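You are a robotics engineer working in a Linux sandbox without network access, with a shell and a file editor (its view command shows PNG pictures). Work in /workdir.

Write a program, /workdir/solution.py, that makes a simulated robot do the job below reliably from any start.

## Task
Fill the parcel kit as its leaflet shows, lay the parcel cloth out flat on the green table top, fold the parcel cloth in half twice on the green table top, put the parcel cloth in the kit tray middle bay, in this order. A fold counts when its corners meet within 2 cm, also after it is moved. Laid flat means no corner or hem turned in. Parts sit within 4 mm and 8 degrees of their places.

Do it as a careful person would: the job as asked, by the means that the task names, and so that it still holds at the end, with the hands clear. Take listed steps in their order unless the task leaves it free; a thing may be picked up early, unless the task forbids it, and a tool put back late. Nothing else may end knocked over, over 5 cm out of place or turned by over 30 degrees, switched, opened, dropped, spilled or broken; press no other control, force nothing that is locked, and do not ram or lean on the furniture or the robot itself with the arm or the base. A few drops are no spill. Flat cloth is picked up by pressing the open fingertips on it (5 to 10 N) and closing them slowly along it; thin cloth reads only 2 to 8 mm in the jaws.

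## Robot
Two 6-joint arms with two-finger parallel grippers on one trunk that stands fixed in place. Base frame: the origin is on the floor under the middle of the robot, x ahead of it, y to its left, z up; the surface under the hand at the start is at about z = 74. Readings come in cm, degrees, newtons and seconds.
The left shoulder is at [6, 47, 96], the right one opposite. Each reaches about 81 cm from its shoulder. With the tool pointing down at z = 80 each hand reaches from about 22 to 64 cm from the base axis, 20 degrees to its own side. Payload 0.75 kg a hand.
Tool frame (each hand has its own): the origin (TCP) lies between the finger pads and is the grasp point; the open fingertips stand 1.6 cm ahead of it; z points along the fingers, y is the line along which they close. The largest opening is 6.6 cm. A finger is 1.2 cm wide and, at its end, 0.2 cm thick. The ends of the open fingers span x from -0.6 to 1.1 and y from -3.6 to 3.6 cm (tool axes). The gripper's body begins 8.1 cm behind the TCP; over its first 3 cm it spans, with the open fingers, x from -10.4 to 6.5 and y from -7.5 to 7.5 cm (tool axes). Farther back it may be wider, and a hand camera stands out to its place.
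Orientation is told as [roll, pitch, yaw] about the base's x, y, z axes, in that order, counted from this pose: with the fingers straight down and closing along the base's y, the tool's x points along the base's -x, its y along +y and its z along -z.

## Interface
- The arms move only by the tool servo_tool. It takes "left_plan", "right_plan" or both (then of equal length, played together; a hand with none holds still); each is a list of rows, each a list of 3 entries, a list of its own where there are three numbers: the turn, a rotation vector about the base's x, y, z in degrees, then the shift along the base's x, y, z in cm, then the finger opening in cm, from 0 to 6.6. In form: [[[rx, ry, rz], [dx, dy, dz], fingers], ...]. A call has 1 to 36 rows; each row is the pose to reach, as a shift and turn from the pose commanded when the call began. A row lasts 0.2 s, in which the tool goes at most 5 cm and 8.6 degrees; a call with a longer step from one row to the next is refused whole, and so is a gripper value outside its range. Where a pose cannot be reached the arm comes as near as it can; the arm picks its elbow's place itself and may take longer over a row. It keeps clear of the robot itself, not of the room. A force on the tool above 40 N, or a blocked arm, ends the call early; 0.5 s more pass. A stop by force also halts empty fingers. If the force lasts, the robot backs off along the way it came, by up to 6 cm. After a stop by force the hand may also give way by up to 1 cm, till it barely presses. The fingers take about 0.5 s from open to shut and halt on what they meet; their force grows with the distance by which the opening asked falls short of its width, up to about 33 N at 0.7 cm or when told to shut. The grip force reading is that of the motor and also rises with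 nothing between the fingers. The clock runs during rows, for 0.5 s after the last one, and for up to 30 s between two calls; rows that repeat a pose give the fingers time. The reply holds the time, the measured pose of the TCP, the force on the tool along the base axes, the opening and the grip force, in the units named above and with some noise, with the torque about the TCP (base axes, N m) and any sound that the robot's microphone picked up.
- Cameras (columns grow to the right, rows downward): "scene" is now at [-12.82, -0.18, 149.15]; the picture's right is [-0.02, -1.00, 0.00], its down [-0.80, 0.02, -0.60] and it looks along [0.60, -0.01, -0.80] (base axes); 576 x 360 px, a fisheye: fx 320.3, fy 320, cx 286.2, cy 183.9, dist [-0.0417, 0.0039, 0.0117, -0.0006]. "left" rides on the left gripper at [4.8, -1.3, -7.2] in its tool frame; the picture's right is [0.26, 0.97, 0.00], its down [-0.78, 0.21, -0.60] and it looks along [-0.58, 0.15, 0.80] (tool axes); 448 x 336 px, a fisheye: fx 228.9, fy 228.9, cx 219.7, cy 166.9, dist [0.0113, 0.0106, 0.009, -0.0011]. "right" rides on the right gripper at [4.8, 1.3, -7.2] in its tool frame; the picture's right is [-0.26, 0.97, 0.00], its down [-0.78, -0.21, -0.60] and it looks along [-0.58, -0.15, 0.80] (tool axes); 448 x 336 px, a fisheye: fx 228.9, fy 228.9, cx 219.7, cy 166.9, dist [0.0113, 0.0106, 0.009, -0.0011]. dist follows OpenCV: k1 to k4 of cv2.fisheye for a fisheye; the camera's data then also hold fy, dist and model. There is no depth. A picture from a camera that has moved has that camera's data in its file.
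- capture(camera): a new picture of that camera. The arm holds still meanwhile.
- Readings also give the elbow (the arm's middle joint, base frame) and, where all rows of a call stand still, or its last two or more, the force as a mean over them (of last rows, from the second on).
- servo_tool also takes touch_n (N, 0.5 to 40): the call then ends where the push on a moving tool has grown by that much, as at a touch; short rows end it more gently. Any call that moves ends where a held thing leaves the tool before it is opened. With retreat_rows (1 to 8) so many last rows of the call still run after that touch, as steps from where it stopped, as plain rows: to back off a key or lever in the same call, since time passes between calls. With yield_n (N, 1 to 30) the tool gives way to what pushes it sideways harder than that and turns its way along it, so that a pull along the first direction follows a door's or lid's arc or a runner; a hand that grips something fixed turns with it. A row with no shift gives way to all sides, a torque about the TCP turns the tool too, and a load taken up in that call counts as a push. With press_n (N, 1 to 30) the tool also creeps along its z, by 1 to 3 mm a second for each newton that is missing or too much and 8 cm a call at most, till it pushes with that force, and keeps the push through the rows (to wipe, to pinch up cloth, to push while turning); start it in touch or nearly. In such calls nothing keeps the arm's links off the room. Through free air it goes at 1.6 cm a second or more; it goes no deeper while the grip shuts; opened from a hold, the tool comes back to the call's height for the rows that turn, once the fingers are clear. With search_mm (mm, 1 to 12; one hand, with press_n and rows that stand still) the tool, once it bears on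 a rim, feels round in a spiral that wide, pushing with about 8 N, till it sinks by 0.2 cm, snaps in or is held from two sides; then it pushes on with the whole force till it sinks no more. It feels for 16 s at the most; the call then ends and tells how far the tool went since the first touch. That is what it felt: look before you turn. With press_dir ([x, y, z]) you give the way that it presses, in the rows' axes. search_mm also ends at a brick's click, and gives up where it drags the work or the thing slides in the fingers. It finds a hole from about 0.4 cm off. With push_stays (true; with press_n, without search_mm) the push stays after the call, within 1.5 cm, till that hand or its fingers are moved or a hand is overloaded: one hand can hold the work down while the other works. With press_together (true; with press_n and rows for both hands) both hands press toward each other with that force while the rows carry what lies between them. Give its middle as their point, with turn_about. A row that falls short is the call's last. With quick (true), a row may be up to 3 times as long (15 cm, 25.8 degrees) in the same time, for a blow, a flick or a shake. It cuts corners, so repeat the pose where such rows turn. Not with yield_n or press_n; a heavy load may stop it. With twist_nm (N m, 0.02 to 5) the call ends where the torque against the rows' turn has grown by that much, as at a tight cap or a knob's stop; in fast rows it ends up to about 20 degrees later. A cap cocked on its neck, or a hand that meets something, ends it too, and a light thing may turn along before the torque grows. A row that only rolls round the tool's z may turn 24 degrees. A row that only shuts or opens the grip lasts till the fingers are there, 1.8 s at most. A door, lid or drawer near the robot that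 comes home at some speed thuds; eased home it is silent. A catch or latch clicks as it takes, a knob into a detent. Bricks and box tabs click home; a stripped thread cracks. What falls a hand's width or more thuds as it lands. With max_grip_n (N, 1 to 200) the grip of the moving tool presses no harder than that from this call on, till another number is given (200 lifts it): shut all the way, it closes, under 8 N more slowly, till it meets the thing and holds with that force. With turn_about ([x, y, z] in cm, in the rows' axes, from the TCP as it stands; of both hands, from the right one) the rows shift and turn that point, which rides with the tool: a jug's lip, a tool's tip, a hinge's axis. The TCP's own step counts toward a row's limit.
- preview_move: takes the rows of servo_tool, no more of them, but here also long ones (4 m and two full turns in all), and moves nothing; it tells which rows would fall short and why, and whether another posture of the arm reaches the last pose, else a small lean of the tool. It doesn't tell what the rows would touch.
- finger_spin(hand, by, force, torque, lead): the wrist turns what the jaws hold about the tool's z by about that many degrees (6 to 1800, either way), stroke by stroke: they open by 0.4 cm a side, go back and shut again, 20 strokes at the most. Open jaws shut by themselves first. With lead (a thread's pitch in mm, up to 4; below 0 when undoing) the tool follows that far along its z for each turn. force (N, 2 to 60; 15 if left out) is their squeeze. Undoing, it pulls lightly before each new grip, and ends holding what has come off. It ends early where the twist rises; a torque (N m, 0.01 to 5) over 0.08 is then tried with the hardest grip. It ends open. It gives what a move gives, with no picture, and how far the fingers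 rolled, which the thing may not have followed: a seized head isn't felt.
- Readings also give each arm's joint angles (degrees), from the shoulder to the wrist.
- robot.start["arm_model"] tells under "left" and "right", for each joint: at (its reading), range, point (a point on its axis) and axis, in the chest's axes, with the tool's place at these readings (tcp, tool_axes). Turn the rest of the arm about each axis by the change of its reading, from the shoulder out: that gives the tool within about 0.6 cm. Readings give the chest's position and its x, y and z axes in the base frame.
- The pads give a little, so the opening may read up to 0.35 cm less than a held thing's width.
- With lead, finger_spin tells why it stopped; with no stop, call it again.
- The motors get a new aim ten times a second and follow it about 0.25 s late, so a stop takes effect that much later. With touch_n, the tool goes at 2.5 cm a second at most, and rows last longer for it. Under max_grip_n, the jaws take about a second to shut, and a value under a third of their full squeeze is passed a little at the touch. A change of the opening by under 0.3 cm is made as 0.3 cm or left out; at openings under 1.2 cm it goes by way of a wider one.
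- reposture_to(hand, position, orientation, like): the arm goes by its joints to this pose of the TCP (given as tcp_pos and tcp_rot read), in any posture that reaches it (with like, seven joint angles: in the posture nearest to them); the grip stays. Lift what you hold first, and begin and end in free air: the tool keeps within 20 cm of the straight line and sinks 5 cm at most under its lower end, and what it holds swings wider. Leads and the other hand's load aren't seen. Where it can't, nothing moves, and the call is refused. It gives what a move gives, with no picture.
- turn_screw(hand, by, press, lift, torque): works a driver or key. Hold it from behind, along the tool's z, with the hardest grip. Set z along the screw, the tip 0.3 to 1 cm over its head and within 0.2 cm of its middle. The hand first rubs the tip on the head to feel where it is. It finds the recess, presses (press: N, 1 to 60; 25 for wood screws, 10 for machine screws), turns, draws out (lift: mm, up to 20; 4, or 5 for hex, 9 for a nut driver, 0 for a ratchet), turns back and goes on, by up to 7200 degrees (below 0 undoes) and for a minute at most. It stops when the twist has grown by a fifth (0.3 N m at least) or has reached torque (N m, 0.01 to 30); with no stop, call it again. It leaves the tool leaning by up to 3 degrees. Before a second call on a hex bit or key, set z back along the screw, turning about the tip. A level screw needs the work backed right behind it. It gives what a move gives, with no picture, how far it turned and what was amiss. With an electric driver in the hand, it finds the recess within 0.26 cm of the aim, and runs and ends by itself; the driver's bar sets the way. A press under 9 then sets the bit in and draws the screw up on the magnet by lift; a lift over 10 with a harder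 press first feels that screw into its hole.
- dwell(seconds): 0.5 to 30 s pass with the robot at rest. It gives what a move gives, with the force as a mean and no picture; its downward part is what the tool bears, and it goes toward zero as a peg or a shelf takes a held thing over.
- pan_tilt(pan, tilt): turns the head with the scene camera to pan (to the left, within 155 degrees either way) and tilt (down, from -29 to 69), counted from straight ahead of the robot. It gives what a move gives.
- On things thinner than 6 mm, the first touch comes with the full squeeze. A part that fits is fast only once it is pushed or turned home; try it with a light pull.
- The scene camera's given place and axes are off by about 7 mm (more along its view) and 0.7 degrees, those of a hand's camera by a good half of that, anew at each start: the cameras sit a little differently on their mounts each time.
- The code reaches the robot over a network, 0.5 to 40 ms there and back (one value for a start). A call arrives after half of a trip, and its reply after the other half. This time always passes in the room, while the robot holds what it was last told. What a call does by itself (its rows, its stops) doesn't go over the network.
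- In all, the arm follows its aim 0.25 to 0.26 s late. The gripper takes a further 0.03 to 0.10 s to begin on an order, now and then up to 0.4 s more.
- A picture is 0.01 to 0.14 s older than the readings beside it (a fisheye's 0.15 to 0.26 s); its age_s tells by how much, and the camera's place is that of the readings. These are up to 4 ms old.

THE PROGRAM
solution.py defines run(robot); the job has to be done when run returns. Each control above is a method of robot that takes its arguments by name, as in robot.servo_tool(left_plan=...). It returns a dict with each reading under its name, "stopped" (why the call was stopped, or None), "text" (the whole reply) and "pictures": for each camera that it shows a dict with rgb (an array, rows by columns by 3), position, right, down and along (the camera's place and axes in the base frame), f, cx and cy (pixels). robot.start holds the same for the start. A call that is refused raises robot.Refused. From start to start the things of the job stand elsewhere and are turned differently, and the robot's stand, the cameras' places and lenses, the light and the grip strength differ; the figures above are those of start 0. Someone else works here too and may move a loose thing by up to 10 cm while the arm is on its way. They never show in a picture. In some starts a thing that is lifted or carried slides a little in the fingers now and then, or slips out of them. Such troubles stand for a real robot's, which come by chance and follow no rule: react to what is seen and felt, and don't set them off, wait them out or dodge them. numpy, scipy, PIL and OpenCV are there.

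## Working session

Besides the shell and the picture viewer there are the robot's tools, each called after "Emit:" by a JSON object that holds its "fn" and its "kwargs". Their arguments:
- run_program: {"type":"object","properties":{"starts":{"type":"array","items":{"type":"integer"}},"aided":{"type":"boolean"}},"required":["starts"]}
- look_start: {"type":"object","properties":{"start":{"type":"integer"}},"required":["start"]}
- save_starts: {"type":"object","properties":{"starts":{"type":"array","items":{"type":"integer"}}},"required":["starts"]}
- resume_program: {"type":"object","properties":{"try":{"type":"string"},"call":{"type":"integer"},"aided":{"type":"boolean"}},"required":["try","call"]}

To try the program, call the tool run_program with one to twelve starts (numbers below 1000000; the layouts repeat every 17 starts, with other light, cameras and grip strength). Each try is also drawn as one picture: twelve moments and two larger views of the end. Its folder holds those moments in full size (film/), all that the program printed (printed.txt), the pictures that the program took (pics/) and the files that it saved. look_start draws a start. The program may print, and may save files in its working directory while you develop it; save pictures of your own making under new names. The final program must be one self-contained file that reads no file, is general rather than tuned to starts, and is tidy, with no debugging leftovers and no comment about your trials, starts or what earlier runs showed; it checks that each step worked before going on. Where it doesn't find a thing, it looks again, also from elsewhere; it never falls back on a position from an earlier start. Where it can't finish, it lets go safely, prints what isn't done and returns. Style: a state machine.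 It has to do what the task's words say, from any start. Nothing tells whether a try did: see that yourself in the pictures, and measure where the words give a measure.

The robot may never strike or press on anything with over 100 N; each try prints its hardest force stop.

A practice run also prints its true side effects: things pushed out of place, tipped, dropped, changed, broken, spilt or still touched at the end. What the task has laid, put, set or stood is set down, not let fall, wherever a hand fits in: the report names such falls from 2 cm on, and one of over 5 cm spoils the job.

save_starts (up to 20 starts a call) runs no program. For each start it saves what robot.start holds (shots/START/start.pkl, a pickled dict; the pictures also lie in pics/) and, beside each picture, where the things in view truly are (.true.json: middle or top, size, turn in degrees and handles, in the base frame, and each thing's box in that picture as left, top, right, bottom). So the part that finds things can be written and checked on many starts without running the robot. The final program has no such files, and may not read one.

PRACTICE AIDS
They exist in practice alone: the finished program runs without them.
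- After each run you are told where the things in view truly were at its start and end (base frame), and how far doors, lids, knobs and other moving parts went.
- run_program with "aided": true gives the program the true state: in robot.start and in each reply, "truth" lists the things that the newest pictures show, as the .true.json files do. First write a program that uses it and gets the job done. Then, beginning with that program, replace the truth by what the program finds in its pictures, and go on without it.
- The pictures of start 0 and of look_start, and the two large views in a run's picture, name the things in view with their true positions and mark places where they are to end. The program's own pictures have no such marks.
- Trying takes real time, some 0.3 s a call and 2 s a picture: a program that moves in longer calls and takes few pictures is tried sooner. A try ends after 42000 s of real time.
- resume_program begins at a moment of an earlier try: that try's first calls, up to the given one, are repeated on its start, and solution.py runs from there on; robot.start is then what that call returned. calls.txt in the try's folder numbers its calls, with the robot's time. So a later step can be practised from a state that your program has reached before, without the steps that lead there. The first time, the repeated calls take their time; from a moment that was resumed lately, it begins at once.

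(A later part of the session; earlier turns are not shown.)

View /workdir/pics/a.png

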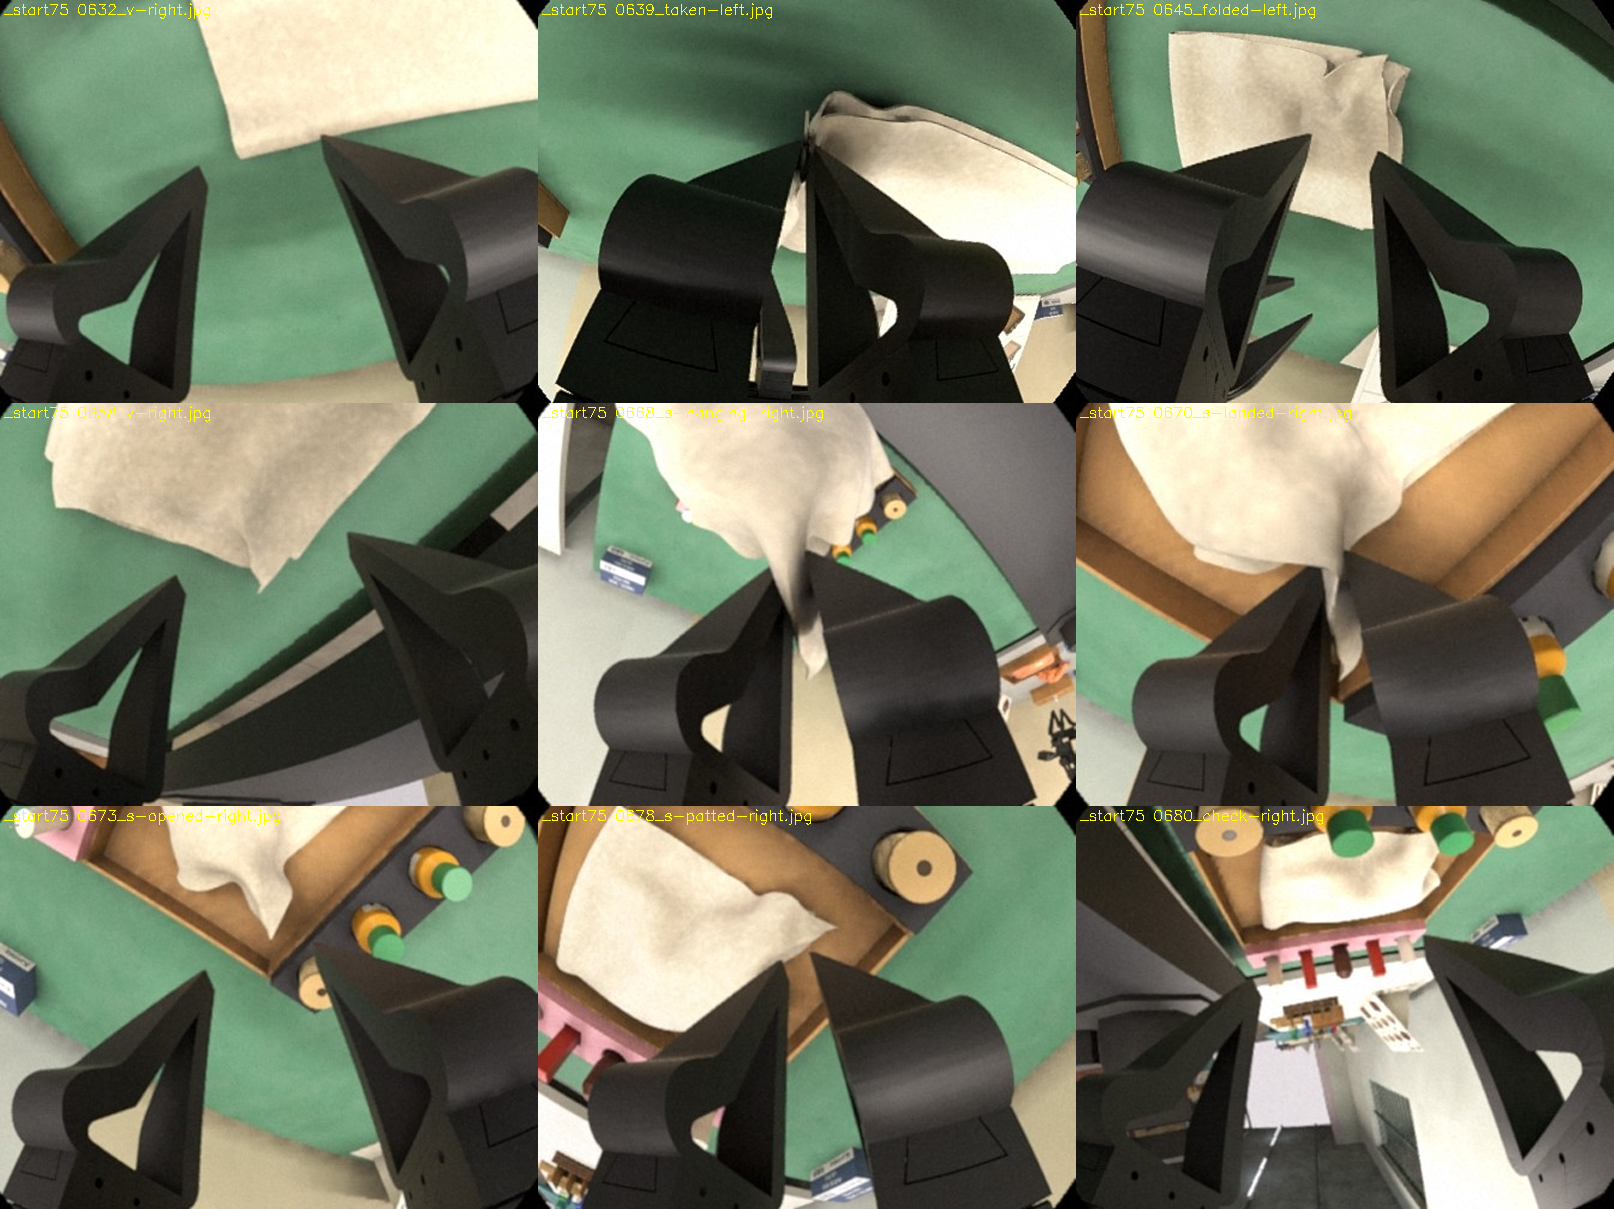

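```bash
cd /workdir; for s in 75 76 78 80 82 84 86; do echo == $s; grep -E "STATE fold|TRUE|XP|lifted|offset|RETRY|FAULT|fold way|fold over way|shape" runs/021_start$s/log.txt | awk '/STATE fold CHECK/{f=1; print prev} {prev=$0} f{print} /XP packet/{if(f) exit}' | grep -v "STATE\|fold over way" | sed -E 's/ 74\.[0-9]+\)/)/g; s/([0-9]\.[0-9])[0-9]/\1/g' | cut -c1-300; done
```

```text
== 75
[610 1280] shape [29.7 40.4 28.9 41.7] area 1.0 1.0 depths -0.4 0.6 tips (0.8 0.4 0.4 0.5) sure 1.0
[610 1280] fold way ((36.6 -11.0) (38.6 30.0)) [28.5 13.5] 1.6
[613 1285] TRUE before fold ((24.2 31.3) (53.5 29.0) (51.4 -11.3) (22.4 -9.7)) open 0.9 top 74.9 d01 29.4 d32 29.0 d03 41.1 d12 40.4 max 50.6
[618 1300] lifted 0 ((left 5.5 0.8) (right 5.5 1.0))
[627 1318] TRUE look ((28.8 34.7) (27.8 34.6) (27.4 -6.7) (28.7 -6.4 75.7)) open 0.5 top 75.8 d01 1.2 d32 2.0 d03 41.2 d12 41.4 max 41.5
[627 1318] shape [15.2 41.5 15.2 41.4] area 1.0 1.0 depths -0.2 0.3 tips (0.4 0.3 0.1 0.4) sure 1.0
[632 1327] offset [27.3 -6.7] [0.0 0.2] 46 0.2
[632 1327] offset [42.5 -6.8] [0.0 0.2] 43 0.3
[632 1327] XP before spread 41.5 (3d 41.5) rel ((0.6 20.7 0.8) (-0.4 20.6 0.2) (-0.8 -20.8 0.2) (0.5 -20.5 1.7)) mean [28.2 14.0]
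[638 1339] lifted 0 ((left 4.6 0.3) (right 4.6 0.2))
[639 1339] XP taken spread 36.8 (3d 36.8) rel ((-0.0 18.1 0.8) (-0.4 18.5 0.2) (-0.1 -18.3 1.3) (0.6 -18.2 2.2)) mean [28.1 15.4] tool ((l 2 (1.9 -0.2 -0.4)) (l 3 (0.9 -0.0 -1.0))) (0.3 0.2)
[641 1345] offset [27.4  8.7] [ 1.5 -2.  ] 42 0.2
[641 1345] XP aim spread 5.6 (3d 8.2) rel ((-1.1 2.2 0.8) (-1.5 2.5 0.2) (0.8 -2.5 5.5) (1.7 -2.2 6.2)) mean [26.7  4.4] corner [25.4  7.1] tool ((l 0 (4.8 5.6 1.9)) (l 2 (1.9 -0.2 -0.5)) (l 3 (0.8 -0.0 -1.0))) (0.3 0.2)
[645 1353] XP folded spread 1.9 (3d 2.3) rel ((0.5 0.4 0.3) (-0.0 0.5 0.2) (-0.6 -1.2 1.7) (0.2 0.2 1.5)) mean [25.2  6.6]
[655 1373] TRUE look ((25.8 8.7) (25.3 8.8) (25.4 10.2 75.6) (25.3 9.1)) open 0.2 top 76.1 d01 0.5 d32 1.7 d03 0.6 d12 2.1 max 2.1
[655 1373] shape [15.1  22.1 15.5 19.3] area 1.0 1.0 depths -0.5 0.2 tips (0.2 0.3 1.3 1.0) sure 1.0
[655 1373] XP packet spread 1.6 (3d 2.1) rel ((0.3 -0.5 0.3) (-0.2 -0.4 0.1) (-0.0 1.0 1.6) (-0.2 -0.1 0.3)) mean [25.4  9.2]
== 76
[390 717] shape [30.1 41.1  30.2 41.2] area 1.0 1.0 depths -0.2 1.2 tips (0.3 0.7 0.6 0.4) sure 0.8
[390 717] fold way ((35.9 -11.1) (36.0 30.0)) [28.5 13.5] 1.4
[393 721] TRUE before fold ((21.3 29.8) (50.4 29.8) (50.3 -11.3) (21.3 -11.1)) open 0.9 top 74.7 d01 29.1 d32 29.0 d03 40.9 d12 41.2 max 50.3
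[399 734] lifted 0 ((left 5.5 0.4) (right 5.5 0.2))
[408 750] TRUE look ((29.4 34.1) (32.2 28.6) (30.8 -8.3) (29.6 -7.3)) open 0.5 top 75.8 d01 6.1 d32 1.6 d03 41.4 d12 37.0 max 42.4
[408 750] shape [14.7 41.2 15.7  43.2] area 1.0 1.0 depths -1.0 3.5 tips (1.4 0.6 1.1 3.8) sure 1.0
[408 750] FAULT a side is not straight
[413 760] offset [29.8 -8.7] [0.3 0.0] 43 1.2
[413 760] offset [44.4 -6.7] [-0.0 -0.1] 44 0.2
[413 760] XP before spread 42.4 (3d 42.4) rel ((-1.1 22.3 0.8) (1.7 16.9 0.1) (0.3 -20.1 0.9) (-0.9 -19.1 0.5)) mean [30.5 11.7]
[418 770] lifted 0 ((left 4.6 0.2) (right 4.6 0.2))
[428 789] lifted 1 ((left 5.1 0.2))
[429 789] XP taken spread 36.8 (3d 36.9) rel ((-2.1 19.6 0.9) (1.0 14.5 0.1) (0.6 -17.1 3.8) (0.5 -17.0 4.8)) mean [30.9 13.1] tool ((l 2 (-0.7 -0.0 -1.6)) (l 3 (-1.1 0.1 -2.6))) (0.2 0.2)
[431 796] offset [28.6  8.6] [ 1.1 -1.9] 43 0.6
[431 796] XP aim spread 5.9 (3d 9.4) rel ((-3.2 3.0 0.8) (1.1 -1.1 0.1) (1.1 -1.1 7.4) (1.1 -0.7 8.3)) mean [29.5  3.3] corner [26.7  7.3] tool ((l 0 (5.4 5.1 2.2)) (l 1 (2.2 0.9 4.9)) (l 2 (-0.7 -0.1 -1.7)) (l 3 (-1.0 0.2 -2.6))) (0.2 0.2)
[435 802] XP folded spread 6.3 (3d 6.3) rel ((-1.8 1.0 0.1) (2.5 -3.6 0.1) (0.6 1.3 0.6) (-1.4 1.2 0.7)) mean [28.0  6.1]
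[446 824] TRUE look ((26.1 7.5) (30.5 2.8) (27.8 8.4) (26.6 9.1)) open 0.2 top 76.6 d01 6.4 d32 1.4 d03 1.7 d12 6.1 max 7.3
[446 824] shape [17.0 20.8  14.8  22.0] area 1.1 1.1 depths -1.0 0.8 tips (2.1 0.3 0.9 0.1) sure 1.0
[446 824] XP packet spread 7.3 (3d 7.3) rel ((-1.6 0.5 0.1) (2.7 -4.1 0.1) (0.1 1.4 0.4) (-1.1 2.1 0.1)) mean [27.7  6.9]
== 78
[435 883] shape [29.1 40.9 28.8 41.1] area 0.9 0.9 depths -0.5 0.6 tips (1.2 0.8 0.6 0.8) sure 1.0
[435 883] fold way ((35.2 -10.3) (36.9 30.8)) [28.5 13.5] 1.5
[438 888] TRUE before fold ((22.9 31.4) (51.9 29.7) (50.0 -10.9) (21.5 -9.7)) open 0.9 top 75.1 d01 29.1 d32 28.5 d03 41.2 d12 40.7 max 50.3
[443 903] lifted 0 ((left 5.5 0.2) (right 5.5 0.9))
[452 920] TRUE look ((30.4 34.6) (27.8 34.2) (27.8 -6.9) (28.6 -6.2)) open 0.5 top 76.2 d01 2.7 d32 1.1 d03 41.0 d12 41.2 max 41.7
[452 920] shape [15.   41.7 15.3 41.6] area 1.0 1.0 depths -0.0 0.2 tips (0.1 0.2 0.9 0.5) sure 1.0
[456 928] offset [27.8 -7.0] [0.0 0.1] 44 0.2
[456 928] offset [42.8 -7.0] [-0.2   0.0] 45 0.2
[456 928] XP before spread 41.7 (3d 41.7) rel ((1.8 20.7 0.8) (-0.8 20.3 0.1) (-0.9 -20.9 0.2) (-0.1 -20.2 0.3)) mean [28.7  13.9]
[461 939] lifted 0 ((left 4.6 1.1) (right 4.6 0.3))
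[462 939] XP taken spread 41.1 (3d 41.1) rel ((1.4 19.9 0.8) (-1.2 19.4 0.1) (0.1 -21.2 0.1) (-0.4 -18.1 3.7)) mean [29.2 14.5 ] tool ((l 2 (1.9 -3.5 1.6)) (l 3 (0.7 -0.3 -1.8))) (1.1 0.3)
[464 945] offset [27.9  8.7] [-0.1 -0.5] 44 1.5
[464 945] XP aim spread 16.5 (3d 16.5) rel ((-1.2 5.2 0.8) (-3.7 4.1 0.1) (7.5 -8.0 1.5) (-2.6 -1.2 6.9)) mean [30.7  3.2] corner [27.4  8.9] tool ((l 0 (1.7 6.6 3.6)) (l 1 (4.3 5.6 3.4)) (l 3 (0.7 -0.4 -1.8))) (1.1 0.3)
[468 952] XP folded spread 16.2 (3d 16.2) rel ((-1.1 3.3 0.6) (-3.6 2.1 0.1) (7.5 -9.0 1.0) (-2.9 3.5 1.1)) mean [30.6  5.2]
[480 983] TRUE look ((29.2 8.1) (26.7 6.7) (38.1 -3.9 75.0) (27.5 8.3)) open 0.2 top 79.0 d01 2.9 d32 16.2 d03 1.7 d12 15.7 max 16.2
[480 983] shape [16.0 19.8  15.4 22.7] area 1.0 1.1 depths -0.7 0.3 tips (0.9 1.5 0.6 1.5) sure 1.0
[480 983] XP packet spread 16.2 (3d 16.2) rel ((-1.2 3.3 0.4) (-3.7 1.9 0.1) (7.7 -8.8 1.0) (-2.9 3.5 0.7)) mean [30.4  4.8]
== 80
[509 1025] shape [29.3 39.9 29.4 41.4] area 0.9 0.9 depths -0.3 0.5 tips (0.9 0.1 0.9 0.7) sure 1.0
[509 1025] fold way ((37.1 -11.3) (38.0 29.4)) [28.5 13.5] 1.6
[512 1030] TRUE before fold ((51.8 -11.7) (23.4 -11.0) (23.8 30.1) (53.0 28.1)) open 0.9 top 75.0 d01 28.4 d32 29.3 d03 39.9 d12 41.2 max 50.5
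[519 1046] lifted 0 ((left 5.5 0.2) (right 5.5 0.8))
[528 1063] TRUE look ((28.4 -6.9) (29.6 -6.0) (31.0 35.2) (29.6 34.3 75.5)) open 0.5 top 75.6 d01 1.5 d32 2.1 d03 41.3 d12 41.3 max 42.3
[528 1063] shape [14.9 41.4 15.0 42.5 ] area 1.0 1.0 depths -0.2 0.8 tips (0.7 0.2 0.5 1.4) sure 1.0
[533 1074] offset [27.7 -7.1] [0.4 0.6] 45 0.2
[533 1074] offset [42.6 -6.6] [-0.2 -0.5] 45 0.1
[533 1074] XP before spread 42.3 (3d 42.3) rel ((-1.3 -21.1 0.1) (-0.1 -20.2 0.3) (1.4 21.1 0.3) (-0.0 20.2 1.5)) mean [29.6 14.1]
[538 1085] lifted 0 ((left 4.6 0.8) (right 4.6 0.2))
[539 1085] XP taken spread 39.4 (3d 39.4) rel ((-0.5 -19.7 1.1) (0.1 -18.8 1.9) (0.9 19.7 0.3) (-0.5 18.8 1.5)) mean [29.9 15.1] tool ((l 0 (1.7 -1.4 -0.1)) (l 1 (0.8 -0.5 -0.5))) (0.8 0.2)
[541 1091] offset [28.2  8.8 ] [-0.4 -0.5] 44 1.0
[541 1091] XP aim spread 8.1 (3d 9.1) rel ((0.5 -4.0 4.5) (0.7 -3.2 5.7) (0.1 4.1 0.3) (-1.2 3.1 1.5)) mean [28.2  4.7] corner [27.7  9.2] tool ((l 0 (1.4 -1.1 0.6)) (l 1 (0.7 -0.4 -0.5)) (l 3 (4.2 6.2 1.9))) (0.8 0.2)
[545 1099] XP folded spread 3.9 (3d 4.3) rel ((0.8 -2.5 2.3) (0.7 1.2 2.1) (-0.3 1.2 0.4) (-1.3 0.1 1.5)) mean [27.6  7.7] tool ((l 0 (4.0 -1.4 6.3)) (l 1 (4.1 2.3 6.0))) (2.4 2.4)
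[557 1129] TRUE look ((28.9 10.2 76.5) (28.0 9.5 75.4) (27.2 9.2) (26.2 8.1 75.5)) open 0.2 top 77.3 d01 1.6 d32 2.0 d03 3.6 d12 1.5 max 3.6
[557 1129] shape [17.8 20.7 17.0 19.9] area 1.1 1.1 depths -0.3 0.4 tips (0.8 1.5 0.6 17.0) sure 1.0
[557 1129] FAULT it measures 17.5 by 20.4 cm
[557 1129] XP packet spread 3.4 (3d 3.6) rel ((1.3 0.9 2.5) (0.4 0.2 1.4) (-0.4 -0.0 0.2) (-1.4 -1.1 1.5)) mean [27.6  9.3]
== 82
[435 862] shape [29.7 40.7 28.8 41.3] area 0.9 1.0 depths -0.3 0.4 tips (0.6 0.2 0.3 0.5) sure 1.0
[435 862] fold way ((36.8 -11.0) (39.3 29.9)) [28.5 13.5] 1.5
[438 866] TRUE before fold ((24.8 30.8) (53.8 29.3) (51.6 -11.5) (22.1 -9.8)) open 0.9 top 74.9 d01 29.0 d32 29.6 d03 40.8 d12 40.9 max 50.4
[443 884] lifted 0 ((left 5.5 0.2) (right 5.5 0.9))
[452 901] TRUE look ((30.5 34.8) (28.4 35.0) (27.6 -6.2) (29.1 -4.3)) open 0.5 top 76.2 d01 2.2 d32 2.4 d03 39.1 d12 41.3 max 41.3
[452 901] shape [15.0 41.5 14.5 41.3 ] area 1.0 1.0 depths -0.4 0.5 tips (0.2 0.2 1.0 0.4) sure 1.0
[457 913] offset [27.6 -6.2] [-0.2   0.2] 44 0.2
[457 913] offset [42.6 -6.6] [ 0. -0.] 43 0.1
[457 913] XP before spread 41.3 (3d 41.3) rel ((1.6 20.0 0.5) (-0.5 20.2 0.1) (-1.3 -21.1 0.6) (0.2 -19.1 0.3)) mean [28.9 14.8]
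[462 923] lifted 0 ((left 4.6 0.3) (right 4.6 0.2))
[463 923] XP taken spread 36.7 (3d 36.9) rel ((1.2 18.2 0.5) (-0.9 18.4 0.1) (-1.0 -18.3 2.1) (0.8 -18.3 3.1)) mean [29.3 16.2 ] tool ((l 2 (1.8 0.2 -0.7)) (l 3 (-0.3 0.3 -0.8))) (0.3 0.2)
[465 929] offset [27.6   8.7] [ 1.2  -0.7] 43 0.7
[465 929] XP aim spread 5.2 (3d 8.0) rel ((0.9 2.5 0.5) (-1.3 2.2 0.1) (-0.7 -2.4 5.5) (1.1 -2.3 6.2)) mean [28.1  4.8] corner [26.8  7.5] tool ((l 0 (2.1 5.6 3.8)) (l 1 (4.2 5.4 3.4)) (l 2 (1.7 0.3 -0.9)) (l 3 (-0.3 0.2 -0.8))) (0.3 0.2)
[469 936] XP folded spread 2.5 (3d 2.5) rel ((1.2 0.9 0.3) (-1.2 0.3 0.1) (-0.5 -0.8 0.8) (0.6 -0.4 1.5)) mean [27.9  6.3]
[480 962] TRUE look ((29.1 7.2) (26.6 6.5) (27.3 5.7) (27.8 6.6 75.8)) open 0.2 top 77.3 d01 2.6 d32 1.6 d03 2.1 d12 1.2 max 2.6
[480 962] shape [16.1 20.1 15.7  21.4] area 1.0 1.1 depths -0.5 0.3 tips (0.7 0.4 0.8 1.0) sure 1.0
[480 962] XP packet spread 2.6 (3d 2.6) rel ((1.4 0.7 0.3) (-1.1 -0.0 0.1) (-0.4 -0.8 0.6) (0.1 0.1 1.8)) mean [27.7  6.5]
== 84
[479 977] shape [29.7 41.1 28.9 40.2] area 0.9 0.9 depths -0.4 0.7 tips (0.6 0.5 0.6 1.0) sure 1.0
[479 977] fold way ((38.9 -11.4) (38.5 29.3)) [28.5 13.5] 0.6
[482 981] TRUE before fold ((23.9 26.7) (52.4 29.8) (53.2 -11.6) (23.8 -10.8)) open 0.9 top 75.4 d01 28.7 d32 29.4 d03 37.6 d12 41.5 max 49.7
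[487 997] lifted 0 ((left 5.5 0.2) (right 5.5 0.2))
[496 1015] TRUE look ((31.1 33.0) (28.7 33.7) (31.7 -7.8) (27.5 -6.2)) open 0.5 top 77.2 d01 2.5 d32 4.5 d03 39.5 d12 41.7 max 41.7
[496 1015] shape [16.5 41.3  14.1 42.7] area 1.0 1.0 depths -0.1 1.7 tips (2.0 1.1 1.1 1.1) sure 1.0
[501 1026] offset [26.8 -8.0] [1.2 0.8] 48 0.3
[501 1026] offset [43.3 -6.5] [-0.1  0.1] 41 0.7
[501 1026] XP before spread 41.7 (3d 41.7) rel ((1.4 19.9 0.2) (-1.0 20.6 0.1) (1.9 -21.0 0.8) (-2.3 -19.4 0.1)) mean [29.7 13.1]
[506 1037] lifted 0 ((left 4.6 0.2) (right 4.6 0.2))
[516 1055] lifted 1 ((left 5.1 0.2))
[526 1074] lifted 2 ((left 5.6 0.2))
[527 1074] XP taken spread 39.3 (3d 39.6) rel ((0.8 18.0 0.2) (-1.7 18.7 0.1) (2.8 -20.3 5.3) (-2.0 -16.3 1.3)) mean [30.4 14.7] tool ((l 2 (-4.7 -3.8 -2.5)) (l 3 (1.1 0.2 -0.2))) (0.2 0.2)
[529 1081] offset [26.6  8.7] [ 0.8 -0.0] 43 1.5
[529 1081] XP aim spread 16.6 (3d 16.7) rel ((-1.9 3.0 0.2) (-4.4 3.3 0.1) (9.8 -5.3 1.8) (-3.5 -0.9 5.1)) mean [30.8  3.1] corner [26.6   7.8] tool ((l 0 (0.7 5.3 3.7)) (l 1 (3.1 5.5 2.9)) (l 3 (1.0 0.1 -0.2)) (r 2 (1.0 -6.5 2.3))) (0.2 0.2)
[533 1088] XP folded spread 13.8 (3d 13.8) rel ((-1.7 1.3 0.3) (-3.7 1.8 0.1) (7.7 -6.0 0.6) (-2.4 3.0 3.0)) mean [30.0  5.9] tool ((l 3 (1.3 2.7 5.9))) (2.4 2.3)
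[544 1109] TRUE look ((27.8 7.0) (26.1 7.3) (37.5 -0.0) (27.2 9.6 76.1)) open 0.2 top 78.9 d01 1.7 d32 14.2 d03 3.2 d12 13.6 max 14.2
[544 1109] shape [17.8 20.1 17.0 20.6 ] area 1.1 1.1 depths -0.2 0.2 tips (0.7 1.5 0.1 16.9) sure 1.0
[544 1109] FAULT it measures 17.5 by 20.4 cm
[544 1109] XP packet spread 14.1 (3d 14.2) rel ((-1.8 1.1 0.3) (-3.5 1.4 0.1) (7.8 -6.1 0.6) (-2.4 3.7 2.1)) mean [29.6  6.  ]
== 86
[432 875] shape [29.0 41.5 29.4  40.5] area 0.9 0.9 depths -0.3 0.4 tips (0.1 0.4 0.2 0.4) sure 1.0
[432 875] fold way ((37.2 -10.1) (38.9 30.9)) [28.5 13.5] 1.2
[435 879] TRUE before fold ((51.2 -10.9) (22.6 -9.0) (23.8 31.4) (53.2 30.3)) open 0.9 top 75.0 d01 28.7 d32 29.4 d03 41.4 d12 40.5 max 50.5
[441 892] lifted 0 ((left 5.5 0.2) (right 5.5 0.2))
[450 910] TRUE look ((31.7 -7.1) (28.6 -6.3) (29.6 34.9) (32.4 33.8)) open 0.5 top 76.5 d01 3.2 d32 3.0 d03 41.0 d12 41.3 max 42.1
[450 910] shape [16.5 41.0 15.2 42.3 ] area 1.0 1.1 depths -1.1 0.7 tips (1.5 1.4 0.8 1.0) sure 1.0
[455 919] offset [27.6 -7.2] [0.3 0.7] 42 0.9
[455 919] offset [44.2  -6.7] [-0.0 -0.8] 48 0.2
[455 919] XP before spread 42.1 (3d 42.1) rel ((1.1 -21.0 0.2) (-2.0 -20.2 0.1) (-1.0 21.1 0.1) (1.8 20.0 0.1)) mean [30.5 13.8]
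[460 929] lifted 0 ((left 4.6 0.2) (right 4.6 0.2))
[470 949] lifted 1 ((left 5.1 0.2) (right 5.1 0.2))
[480 968] lifted 2 ((left 5.6 0.2) (right 5.6 0.2))
[481 968] XP taken spread 41.8 (3d 41.8) rel ((2.1 -21.9 1.1) (-2.0 -16.8 1.5) (-1.4 19.8 0.1) (1.4 18.9 0.1)) mean [30.9 14.7] tool ((l 0 (-2.0 -5.2 1.7)) (l 1 (1.6 -0.1 -0.2))) (0.2 0.2)
[483 975] offset [27.6   8.7] [-0.0  0.1] 44 0.2
[483 975] XP aim spread 18.3 (3d 18.3) rel ((8.4 -8.8 0.7) (-3.3 -1.4 5.2) (-3.3 5.3 0.1) (-1.8 4.8 0.1)) mean [30.8  3.2] corner [27.7  8.7] tool ((l 1 (1.6 -0.1 -0.2))) (0.2 0.2)
[487 981] XP folded spread 17.8 (3d 17.8) rel ((8.4 -7.9 0.9) (-2.7 -1.9 0.6) (-3.5 5.3 0.3) (-2.2 4.5 0.1)) mean [30.9  4.7]
[499 1012] TRUE look ((38.8 -2.6 75.0) (26.7 8.9 76.2) (26.7 9.7) (28.0 9.0)) open 0.2 top 78.4 d01 16.8 d32 1.5 d03 16.0 d12 2.2 max 17.3
[499 1012] shape [17.3 21.8 16.6 21.1] area 1.1 1.2 depths -0.0 0.7 tips (0.9 0.6 16.5 0.2) sure 1.0
[499 1012] FAULT it measures 17.0 by 21.5 cm
[499 1012] XP packet spread 17.3 (3d 17.3) rel ((8.8 -8.9 1.0) (-3.4 2.7 2.2) (-3.4 3.5 0.2) (-2.1 2.8 0.1)) mean [30.1  6.2]
```

```bash
cd /workdir; for s in 75 76 78 80 82 84 86; do echo == $s; grep -E "STATE fold|pressed|stroked|lifted" runs/021_start$s/log.txt | awk '/STATE fold CHECK/{f=1} /STATE fold over/{g++} f&&g<2{print} /lifted/{if(g==1) exit}' | cut -c1-250; done; grep -n "def pressing" -A22 src/a_base.py
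```

```text
== 75
[610 1280] STATE fold CHECKPOINT 610 49.80 -17.24 1279.60
[616 1290] pressed (([ 0.07 -0.09  0.23] [-1.5  0.4 11.9] 0.28 -4.09) ([-0.02  0.   -0.1 ] [-0.5 -0.7 10. ] -0.01 -0.19))
[617 1299] stroked (([0.19 0.04 0.23] [-2.1  1.1  9.9] 0.82) ([-0.36  0.13 -0.15] [-1.5 -2.7 10.9] 1.03))
[618 1300] lifted 0 ((left 5.50 0.81) (right 5.50 1.02))
[627 1318] STATE fold over CHECKPOINT 627 26.92 -3.93 1317.50
[636 1334] pressed (([-0.02 -0.09  0.04] [-0.1  0.6  8.5] 1.28 -23.26) ([-0.08 -0.01 -0.32] [ 4.2  5.2 11. ] 1.20 3.97))
[637 1337] stroked (([ 0.13 -0.25  0.08] [ 2.7 -8.7  3.8] 0.40) ([ 0.11 -0.22  0.1 ] [ -7.2 -11.2   8.2] 0.27))
[638 1339] lifted 0 ((left 4.60 0.38) (right 4.60 0.26))
== 76
[390 717] STATE fold CHECKPOINT 390 31.42 -20.95 717.10
[396 726] pressed (([0.05 0.02 0.13] [ 0.6 -1.3  7.2] 0.19 -4.08) ([0.03 0.06 0.14] [ 1.4  0.9 10. ] -0.22 -0.23))
[398 732] stroked (([-0.15 -0.16  0.13] [-0.1  0.   4.4] 0.42) ([-0.02  0.14  0.12] [1.8 2.6 1.9] 0.61))
[399 734] lifted 0 ((left 5.50 0.42) (right 5.50 0.25))
[408 750] STATE fold over CHECKPOINT 408 27.58 -2.91 750.30
[416 765] pressed (([0.06 0.15 0.1 ] [-0.9  0.1 10.4] 1.46 -26.78) ([0.   0.   0.02] [-3.4 -4.1  9.2] 1.35 0.11))
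[417 768] stroked (([0.33 0.02 0.16] [  3.2 -10.2   6.4] 0.23) ([ 0.05 -0.21  0.1 ] [ -8.2 -10.7  10.9] 0.34))
[418 770] lifted 0 ((left 4.60 0.23) (right 4.60 0.29))
== 78
[435 883] STATE fold CHECKPOINT 435 42.04 -17.65 882.90
[441 893] pressed (([0.01 0.01 0.11] [-1.9  2.3 10.8] -0.08 -3.93) ([-0.06  0.1   0.09] [-1.2 -1.1 12.4] 0.18 -0.27))
[442 902] stroked (([ 0.03 -0.01  0.11] [-1.1  0.8 14. ] 0.27) ([-0.04 -0.    0.07] [ 0.5  0.4 12.5] 0.95))
[443 903] lifted 0 ((left 5.50 0.27) (right 5.50 0.91))
[452 920] STATE fold over CHECKPOINT 452 26.87 -7.95 920.40
[459 933] pressed (([0.02 0.03 0.01] [ 1.4 -7.1 10.8] 1.18 -26.84) ([ 0.1  -0.04 -0.01] [-3.4 -4.2  8.5] 1.45 -0.18))
[460 937] stroked (([ 0.07 -0.08  0.09] [  2.4 -10.3   2.6] 1.10) ([ 0.15 -0.31  0.03] [ -7.1 -10.2  11.8] 0.72))
[461 939] lifted 0 ((left 4.60 1.10) (right 4.60 0.38))
== 80
[509 1025] STATE fold CHECKPOINT 509 49.92 -18.41 1025.20
[516 1037] pressed (([ 0.1  -0.03  0.27] [ 2.1 -1.4  9.1] 0.22 -3.97) ([-0.03  0.05  0.27] [-2.2 -3.6 14.3] -0.02 -0.06))
[518 1044] stroked (([0.11 0.13 0.11] [ 3.1 -1.2  2.2] 0.22) ([0.21 0.12 0.31] [-1.   0.   5.1] 0.89))
[519 1046] lifted 0 ((left 5.50 0.22) (right 5.50 0.89))
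[528 1063] STATE fold over CHECKPOINT 528 26.39 -6.85 1062.80
[536 1080] pressed (([ 0.09 -0.19  0.11] [ 0.1 -3.3  9.3] 0.67 -26.90) ([0.13 0.06 0.22] [ 3.7  2.9 13.3] 1.46 0.01))
[537 1083] stroked (([ 0.16 -0.32  0.17] [ 0.9 -5.2  5.5] 0.86) ([ 0.23 -0.16  0.28] [-6.7 -9.5 10.6] 0.78))
[538 1085] lifted 0 ((left 4.60 0.86) (right 4.60 0.24))
== 82
[435 862] STATE fold CHECKPOINT 435 50.01 -10.35 861.70
[441 871] pressed (([-0.05 -0.03  0.12] [-1.4  1.3 12.6] -0.06 -4.14) ([-0.08 -0.03 -0.02] [ 3.5  2.1 11.4] 0.10 -0.01))
[442 883] stroked (([-0.  -0.2  0.1] [-0.5  1.1 12.6] 0.23) ([-0.03 -0.15 -0.  ] [-1.3 -0.8  9.3] 0.92))
[443 884] lifted 0 ((left 5.50 0.23) (right 5.50 0.90))
[452 901] STATE fold over CHECKPOINT 452 39.73 -4.12 901.40
[460 918] pressed (([ 0.08  0.04 -0.06] [-0.7  5.  10.7] 1.31 -26.89) ([-0.06 -0.08 -0.1 ] [-4.  -4.9  9.7] 1.27 -0.15))
[461 921] stroked (([0.22 0.01 0.03] [  2.5 -10.3  -0.3] 0.30) ([-0.08 -0.03 -0.03] [-6.1 -9.1  8.9] 0.27))
[462 923] lifted 0 ((left 4.60 0.30) (right 4.60 0.27))
== 84
[479 977] STATE fold CHECKPOINT 479 39.93 -17.50 977.00
[485 986] pressed (([ 0.04 -0.02  0.1 ] [ 0.3  0.2 13.8] 0.12 -4.05) ([ 0.02 -0.    0.08] [-1.5 -3.6 10.4] -0.04 0.19))
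[486 996] stroked (([-0.04 -0.07  0.11] [-1.1  1.2 10.9] 0.46) ([0.13 0.12 0.06] [-0.5  0.1 11.8] 0.44))
[487 997] lifted 0 ((left 5.50 0.23) (right 5.50 0.21))
[496 1015] STATE fold over CHECKPOINT 496 27.22 -8.16 1014.70
[504 1031] pressed (([-0.04  0.13 -0.09] [ 1.9 -6.6 11.4] 1.50 -19.44) ([-0.   -0.04 -0.  ] [ 4.2  5.5 10.7] 1.14 0.13))
[505 1035] stroked (([-0.13 -0.15 -0.03] [ 2.7 -9.6  5.2] 0.21) ([ 0.32 -0.22  0.02] [ -7.2 -11.5   8.4] 0.29))
[506 1037] lifted 0 ((left 4.60 0.21) (right 4.60 0.29))
== 86
[432 875] STATE fold CHECKPOINT 432 44.16 -13.83 875.00
[438 884] pressed (([ 0.17 -0.    0.21] [ 2.7  0.6 13.1] 0.50 -4.07) ([0.07 0.08 0.18] [-3.2 -4.4 12. ] 0.05 -0.08))
[440 891] stroked (([ 0.03 -0.27  0.22] [-0.2  0.5  7.8] 0.24) ([-0.01  0.25  0.18] [1.7 0.3 1.4] 0.24))
[441 892] lifted 0 ((left 5.50 0.24) (right 5.50 0.24))
[450 910] STATE fold over CHECKPOINT 450 27.49 -4.95 909.50
[458 924] pressed (([ 0.09 -0.03 -0.03] [-0.8  2.8 10.1] 1.00 -23.32) ([0.1  0.09 0.08] [-5.1 -4.8  8.4] 1.28 -3.83))
[459 928] stroked (([ 0.06 -0.34  0.04] [  2.4 -10.    2.4] 0.22) ([ 0.36 -0.36  0.13] [ -8.5 -10.1  10.3] 0.22))
[460 929] lifted 0 ((left 4.60 0.22) (right 4.60 0.22))
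259:    def pressing(self, q, force):
260-        """The joint angles to aim at so that the tool, held up at q, presses straight down."""
261-        levers = np.degrees(self.fk(q + 0.01 * np.eye(6))[:, 2, 3] - self.fk(q)[2, 3])
262-        return q - force * levers * self.trail[1]
263-
264-    def commands(self, path):
265-        """The poses to command for a path, leading each joint by what it trails."""
266-        moves = np.diff(np.vstack([self.joints, path]), axis=0)
267-        leads = np.sign(moves) * (np.abs(moves) > 0.012)
268-        for k in range(1, len(path)):
269-            if not moves[k].any():
270-                leads[k] = leads[k - 1]
271-        if np.abs(moves).sum(0).max() < 1:
272-            leads *= np.where(leads * self.leads < 0, 0.65, 1)
273-        self.leads = leads[-1]
274-        share = np.exp(-np.abs(moves).sum(0).max() / 40)
275-        kept = np.r_[np.ones(18), [share] * 6]
276-        self.trail[2] *= share
277-        self.doubt = self.doubt * np.outer(kept, kept) + (1 - share ** 2) * np.diag(
278-            np.r_[np.zeros(6), 0.15 * self.trail[0], np.zeros(6), [0.11] * 6] ** 2)
279-        band, sag, rest = self.trail
280-        return self.fk(path - self.offsets + leads * band - sag * self.weight(path) - rest)
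281-
```

```bash
cd /workdir; sed -n '/^class Arm/,$p' src/a_base.py | head -130; cat src/c_calib.py
```

```text
class Arm:
    """Kinematics, shape, calibration and servo state of one arm."""

    BODY = np.array([[x, y, -9.2, 2.4] for x in (-1.3, 1.3) for y in (-5.6, -2.8, 0, 2.8, 5.6)]
                    + [[-8.6, 0, -11.3, 3.0], [-5.0, 0, -12.0, 1.8], [5.2, 0, -7.9, 2.0]]
                    + [[0, 0, z, 4.0] for z in (-13.5, -17.0, -20.5)])

    def __init__(self, name, start):
        model = start["arm_model"][name]
        points, at = np.array(model["point"]), np.array(model["at"])
        self.name = name
        self.sign = np.sign(model["axis"][0][2])
        self.shoulder = points[1] + start["chest position"]
        upper = points[3] - points[1]
        self.lengths = norm(np.array([upper, points[5] - points[3], model["tcp"] - points[5]]))
        outward = upper @ turn(2, self.sign * at[0])[:, 0]
        self.crank = np.degrees(np.arctan2(outward, upper[2])) - at[1]
        self.low, self.high = np.array(model["range"])[[0, 1, 3, 4, 5, 6]].T + [[3], [-3]]
        self.low[[0, 2, 3, 4]], self.high[[0, 2, 3]] = (-100, 21, -110, 13), (110, 160, 110)
        self.offsets = np.zeros(6)
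        self.read(start)
        mount = inv(self.fk(self.q)) @ camera_pose(start["pictures"][name])
        self.mount = pose((4.83, 1.28 * np.sign(mount[1, 3]), -7.25), mount[:3, :3])
        self.command = pose(np.array(start[name + "_tcp_pos"]) + 0.9 * Z, DOWN)
        self.grip = OPEN
        self.load = self.held = self.taken = self.sight = None
        self.verified = False
        self.leads = np.zeros(6)
        # Per joint: friction's dead band, sag per N m of weight, and what else it trails by just here.
        self.trail = np.array([[0.23, 0.43, 0.43, 0.14, 0.11, 0.38], [0, 0.14, 0.15, 0.9, 0.9, 0], [0] * 6])
        self.doubt = np.diag(np.r_[[0.3] * 6, 0.25 * self.trail[0], [0, 0.04, 0.04, 0.4, 0.4, 0.4], [0.1] * 6] ** 2)
        self.park = pose([24, 58 * np.sign(self.shoulder[1]), 106], tool(20 * np.sign(self.shoulder[1])))

    def read(self, reply):
        roll, pitch, yaw = reply[self.name + "_tcp_rot"]
        self.q = self.ik(pose(reply[self.name + "_tcp_pos"], tool(yaw, pitch, roll)))[0]
        self.width = reply[self.name + "_gripper_width"]
        self.force = np.array(reply[self.name + "_contact_force"])

    @property
    def joints(self):
        return self.q + self.offsets

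    @property
    def tcp(self):
        return self.fk(self.joints)

    def chain(self, q):
        """Elbow, wrist and tool pose."""
        yaw = turn(2, self.sign * q[..., 0])
        elbow = self.shoulder + self.lengths[0] * (yaw @ turn(1, q[..., 1] + self.crank))[..., 2]
        forearm = yaw @ turn(1, q[..., 1] + q[..., 2])
        wrist = elbow + self.lengths[1] * forearm[..., 2]
        R = forearm @ turn(2, self.sign * q[..., 3]) @ turn(1, q[..., 4]) @ turn(2, self.sign * q[..., 5])
        return elbow, wrist, pose(wrist + self.lengths[2] * R[..., 2], R)

    def fk(self, q):
        return self.chain(q)[2]

    def ik(self, T):
        """Joint angles, and how many degrees they keep from their limits (below 0: out of reach)."""
        upper, fore, hand = self.lengths
        wrist = pos(T) - hand * T[..., :3, 2] - self.shoulder
        cosine = (norm(wrist) ** 2 - upper ** 2 - fore ** 2) / (2 * upper * fore)
        bend = np.arccos(np.clip(cosine, -1, 1))
        lean = (np.arctan2(norm(wrist[..., :2]), wrist[..., 2])
                - np.arctan2(fore * np.sin(bend), upper + fore * np.cos(bend)))
        yaw, lean, bend = heading(wrist), np.degrees(lean), np.degrees(bend)
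        M = np.swapaxes(turn(2, yaw) @ turn(1, lean + bend), -1, -2) @ T[..., :3, :3]
        q = np.stack([self.sign * yaw, lean - self.crank, bend + self.crank,
                      self.sign * heading(M[..., :, 2]),
                      np.degrees(np.arccos(np.clip(M[..., 2, 2], -1, 1))),
                      self.sign * np.degrees(np.arctan2(M[..., 2, 1], -M[..., 2, 0]))], -1)
        return q, np.minimum(q - self.offsets - self.low, self.high + self.offsets - q).min(-1)

    def balls(self, T, opening):
        """Centres and radii of balls that cover the arm with its tool at T."""
        fingers = np.vstack(finger_points(opening, (TIP, 0.7, -0.3, -1.5, -3.0, -4.5, -6.0)))
        elbow, wrist, _ = self.chain(self.ik(T)[0])
        share = np.linspace(0, 1, 7)[:, None]
        links = [a[..., None, :] * (1 - share) + b[..., None, :] * share
                 for a, b in ((wrist, elbow), (elbow, (elbow + self.shoulder) / 2))]
        centres = np.concatenate([apply(T, np.vstack([fingers, self.BODY[:, :3]]))] + links, -2)
        return centres, np.r_[np.zeros(len(fingers)), self.BODY[:, 3], [4.0] * 14]

    def hand(self, T):
        """The balls that cover the open hand alone."""
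        centres, radii = self.balls(T, OPEN)
        return centres[:-14], radii[:-14]

    def line(self, A, B, step=3.0):
        """Joint angles along the straight way from A to B, with gentle ends."""
        spin = rotvec(B[:3, :3] @ A[:3, :3].T)
        shares = eased(max(norm(pos(B) - pos(A)) / step, norm(spin) / min(6.5, 4 * step)))
        return self.ik(np.array([pose(pos(A) + s * (pos(B) - pos(A)), rot(s * spin) @ A[:3, :3]) for s in shares]))[0]

    def sweep(self, a, b):
        """Joint angles along the straight way from joint angles a to b."""
        T = self.fk(np.linspace(a, b, 13))
        spins = [norm(rotvec(R)) for R in T[1:, :3, :3] @ T[:-1, :3, :3].swapaxes(1, 2)]
        rows = 12 * max(norm(np.diff(pos(T), axis=0)).max() / 3.8, max(spins) / 6.5)
        return a + eased(rows)[:, None] * (b - a)

    def weight(self, q):
        """The torque of the arm's weight on each joint."""
        elbow, wrist, T = self.chain(q)
        yaw = turn(2, self.sign * q[..., 0])
        forearm = yaw @ turn(1, q[..., 1] + q[..., 2])
        masses = (((self.shoulder + elbow) / 2, 0.8), ((elbow + wrist) / 2, 0.73), (wrist, 0.12),
                  (apply(T, [[-0.5, 0, -11]])[..., 0, :], 0.75))
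        joints = ((yaw[..., 1], self.shoulder, 0), (yaw[..., 1], elbow, 1), (self.sign * forearm[..., 2], wrist, 3),
                  ((forearm @ turn(2, self.sign * q[..., 3]))[..., 1], wrist, 3), (self.sign * T[..., :3, 2], wrist, 3))
        torques = [sum(-0.0981 * mass * np.cross(axis, centre - point)[..., 2] for centre, mass in masses[first:])
                   for axis, point, first in joints]
        return np.stack([0 * torques[0]] + torques, -1)

    def pressing(self, q, force):
        """The joint angles to aim at so that the tool, held up at q, presses straight down."""
        levers = np.degrees(self.fk(q + 0.01 * np.eye(6))[:, 2, 3] - self.fk(q)[2, 3])
        return q - force * levers * self.trail[1]

    def commands(self, path):
        """The poses to command for a path, leading each joint by what it trails."""
        moves = np.diff(np.vstack([self.joints, path]), axis=0)
        leads = np.sign(moves) * (np.abs(moves) > 0.012)
        for k in range(1, len(path)):
            if not moves[k].any():
                leads[k] = leads[k - 1]
        if np.abs(moves).sum(0).max() < 1:
            leads *= np.where(leads * self.leads < 0, 0.65, 1)
# ---------------------------------------------------------------- calibration

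class Calibration:
    """Joint offsets and camera mounts, fitted to sightings of the tray and the blocks."""

    def __init__(self, arms, scene):
        self.arms = arms
        self.mounts = [arm.mount for arm in arms]
        self.given_scene = self.scene = scene
        self.spread = np.r_[np.tile([1.5, 2, 2, 3.5, 3, 4] + [0.4] * 6, 2), [0.7] * 6]
        self.errors = np.zeros(30)
        self.forget()

    def forget(self):
        self.marks, self.sightings, self.misfit = {}, [], np.zeros(0)

    def frame(self, view):
        return view.arm.fk(view.q + view.arm.offsets) @ view.arm.mount if view.arm else self.scene

    def add(self, view, shape, fit):
        floor = np.diag([0.08] * 3 + [0.03] * 3) ** 2
        doubt = inv(fit.information / 0.6 ** 2 + 1e-3 * np.eye(6)) + floor
        self.marks.setdefault(shape, pose([*pos(fit.T)[:2], shape.top], turn(2, heading(fit.T[:, 0]))))
        self.sightings.append((view, view.frame, shape, fit.T, np.linalg.cholesky(inv(doubt)).T))

    def adopt(self, x):
        self.errors = x[:30]
        for arm, mount, e in zip(self.arms, self.mounts, x[:24].reshape(2, 12)):
            arm.offsets, arm.mount = e[:6], mount @ pose(e[9:], rot(e[6:9]))
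        self.scene = self.given_scene @ pose(x[27:30], rot(x[24:27]))
        for shape, (mx, my, yaw) in zip(list(self.marks), x[30:].reshape(-1, 3)):
            self.marks[shape] = pose([mx, my, shape.top], turn(2, yaw))

    def solve(self):
        views, frames, shapes, seen, weights = zip(*self.sightings)
        frames, seen, weights = np.array(frames), np.array(seen), np.array(weights)

        def misses(x):
            self.adopt(x)
            cameras = {view: self.frame(view) for view in set(views)}
            T = frames @ inv(np.array([cameras[v] for v in views])) @ np.array([self.marks[s] for s in shapes])
            E = T[:, :3, :3] @ seen[:, :3, :3].swapaxes(1, 2)
            spin = np.degrees(E[:, (2, 0, 1), (1, 2, 0)] - E[:, (1, 2, 0), (2, 0, 1)]) / 2
            return np.einsum("nij,nj->ni", weights, np.hstack([spin, pos(T) - pos(seen)]))

        def residuals(x):
            r = misses(x)
            square = (r ** 2).sum(1, keepdims=True) + 1e-9
            return np.r_[(r * np.sqrt(scale * np.log1p(square / scale) / square)).ravel(), x[:30] / self.spread]

        x = np.r_[self.errors, np.ravel([[*pos(T)[:2], heading(T[:, 0])] for T in self.marks.values()])]
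        for scale in (2000, 12):
            x = least_squares(residuals, x, max_nfev=12).x
        self.misfit = norm(misses(x))
        for view in set(views):
            view.frame = self.frame(view)
```

```bash
cd /workdir
cat dev/tops.py; cat dev/tl.py; python3 dev/tops.py 021 "[75,77,81,83]" 0.55 9
```

```text
# usage: tops.py run starts scale [max]  -> rows of top views
import sys,glob; sys.path.insert(0,'/workdir/dev')
from cam import *
run,starts,scale=sys.argv[1],eval(sys.argv[2]),float(sys.argv[3]); n=int(sys.argv[4]) if len(sys.argv)>4 else 6
ims=[];names=[]
for s in starts:
    fs=sorted(glob.glob(f'/workdir/runs/{run}_start{s}/dbg/*_top.jpg'))[:n]
    for k in range(n):
        ims.append(np.array(Image.open(fs[k]).convert('RGB')) if k<len(fs) else np.zeros((390,390,3),np.uint8)); names.append('%d %s'%(s,fs[k].split('/')[-1][:4]) if k<len(fs) else '')
mont(ims,n,'/workdir/pics/a.png',scale,names)
# timeline of the cloth part: tl.py RUN [starts]
import glob,re,sys,numpy as np
for d in sorted(glob.glob('/workdir/runs/'+sys.argv[1]+'_start*')):
    if len(sys.argv)>2 and int(d.split('start')[-1]) not in eval(sys.argv[2]): continue
    try: L=open(d+'/log.txt').read().splitlines()
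    except: continue
    print('==',d.split('/')[-1]); st=None; line=''; C=None; folds=0
    for l in L:
        n=l[1:].split()[0]; t=l.split('] ',1)[-1]
        if t.startswith('STATE'):
            st=' '.join(t.split(' CHECKPOINT')[0].split()[1:])
            if st in('spread','smooth','fetch','fold','fold over','stow','regain'): line+=' '+st.upper()
        if t.startswith('pair') and C is not None:
            P=[(np.array(m[0].split(),float),m[1]) for m in re.findall(r'\[([-\d. ]+)\] [-\d.]+ ([\d.]+)',t)]
            pair=' '.join('c%d(%.1f|%s)'%((D:=np.linalg.norm(C[:,:2]-p,axis=1)).argmin(),D.min(),s[1:]) for p,s in P)+' s%s'%t.split()[3][:2]
        if t.startswith('stretch'): line+=' '+pair+' span %.1f'%float(t.split()[1])
        if t.startswith('lifted'): line+=' w'+'/'.join(re.findall(r' ([\d.]+)\)',t))
        if t.startswith('RETRY') and st not in('take','seat'): line+=' !'+t[6:40]
        if t.startswith('did') : mins=float(t.split()[-1])
        if t.startswith('TRUE look'):
            C=np.array(eval(t[10:t.index(' open')].replace(') (','),(').replace(' ',',').replace(',,',',')))
            D=np.linalg.norm(C[:,None]-C,axis=-1); o=re.search(r'open ([\d.]+)',t)[1]
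            s='%.1f %.1f %.1f %.1f'%(D[0,1],D[3,2],D[0,3],D[1,2])
            print('%s -> [%s %.0fm] %s d %s'%(line,n,mins,o,s)+(' max %.1f'%D.max() if D.max()<25 else '')); line=''
    print(line,L[-1][:60])
```

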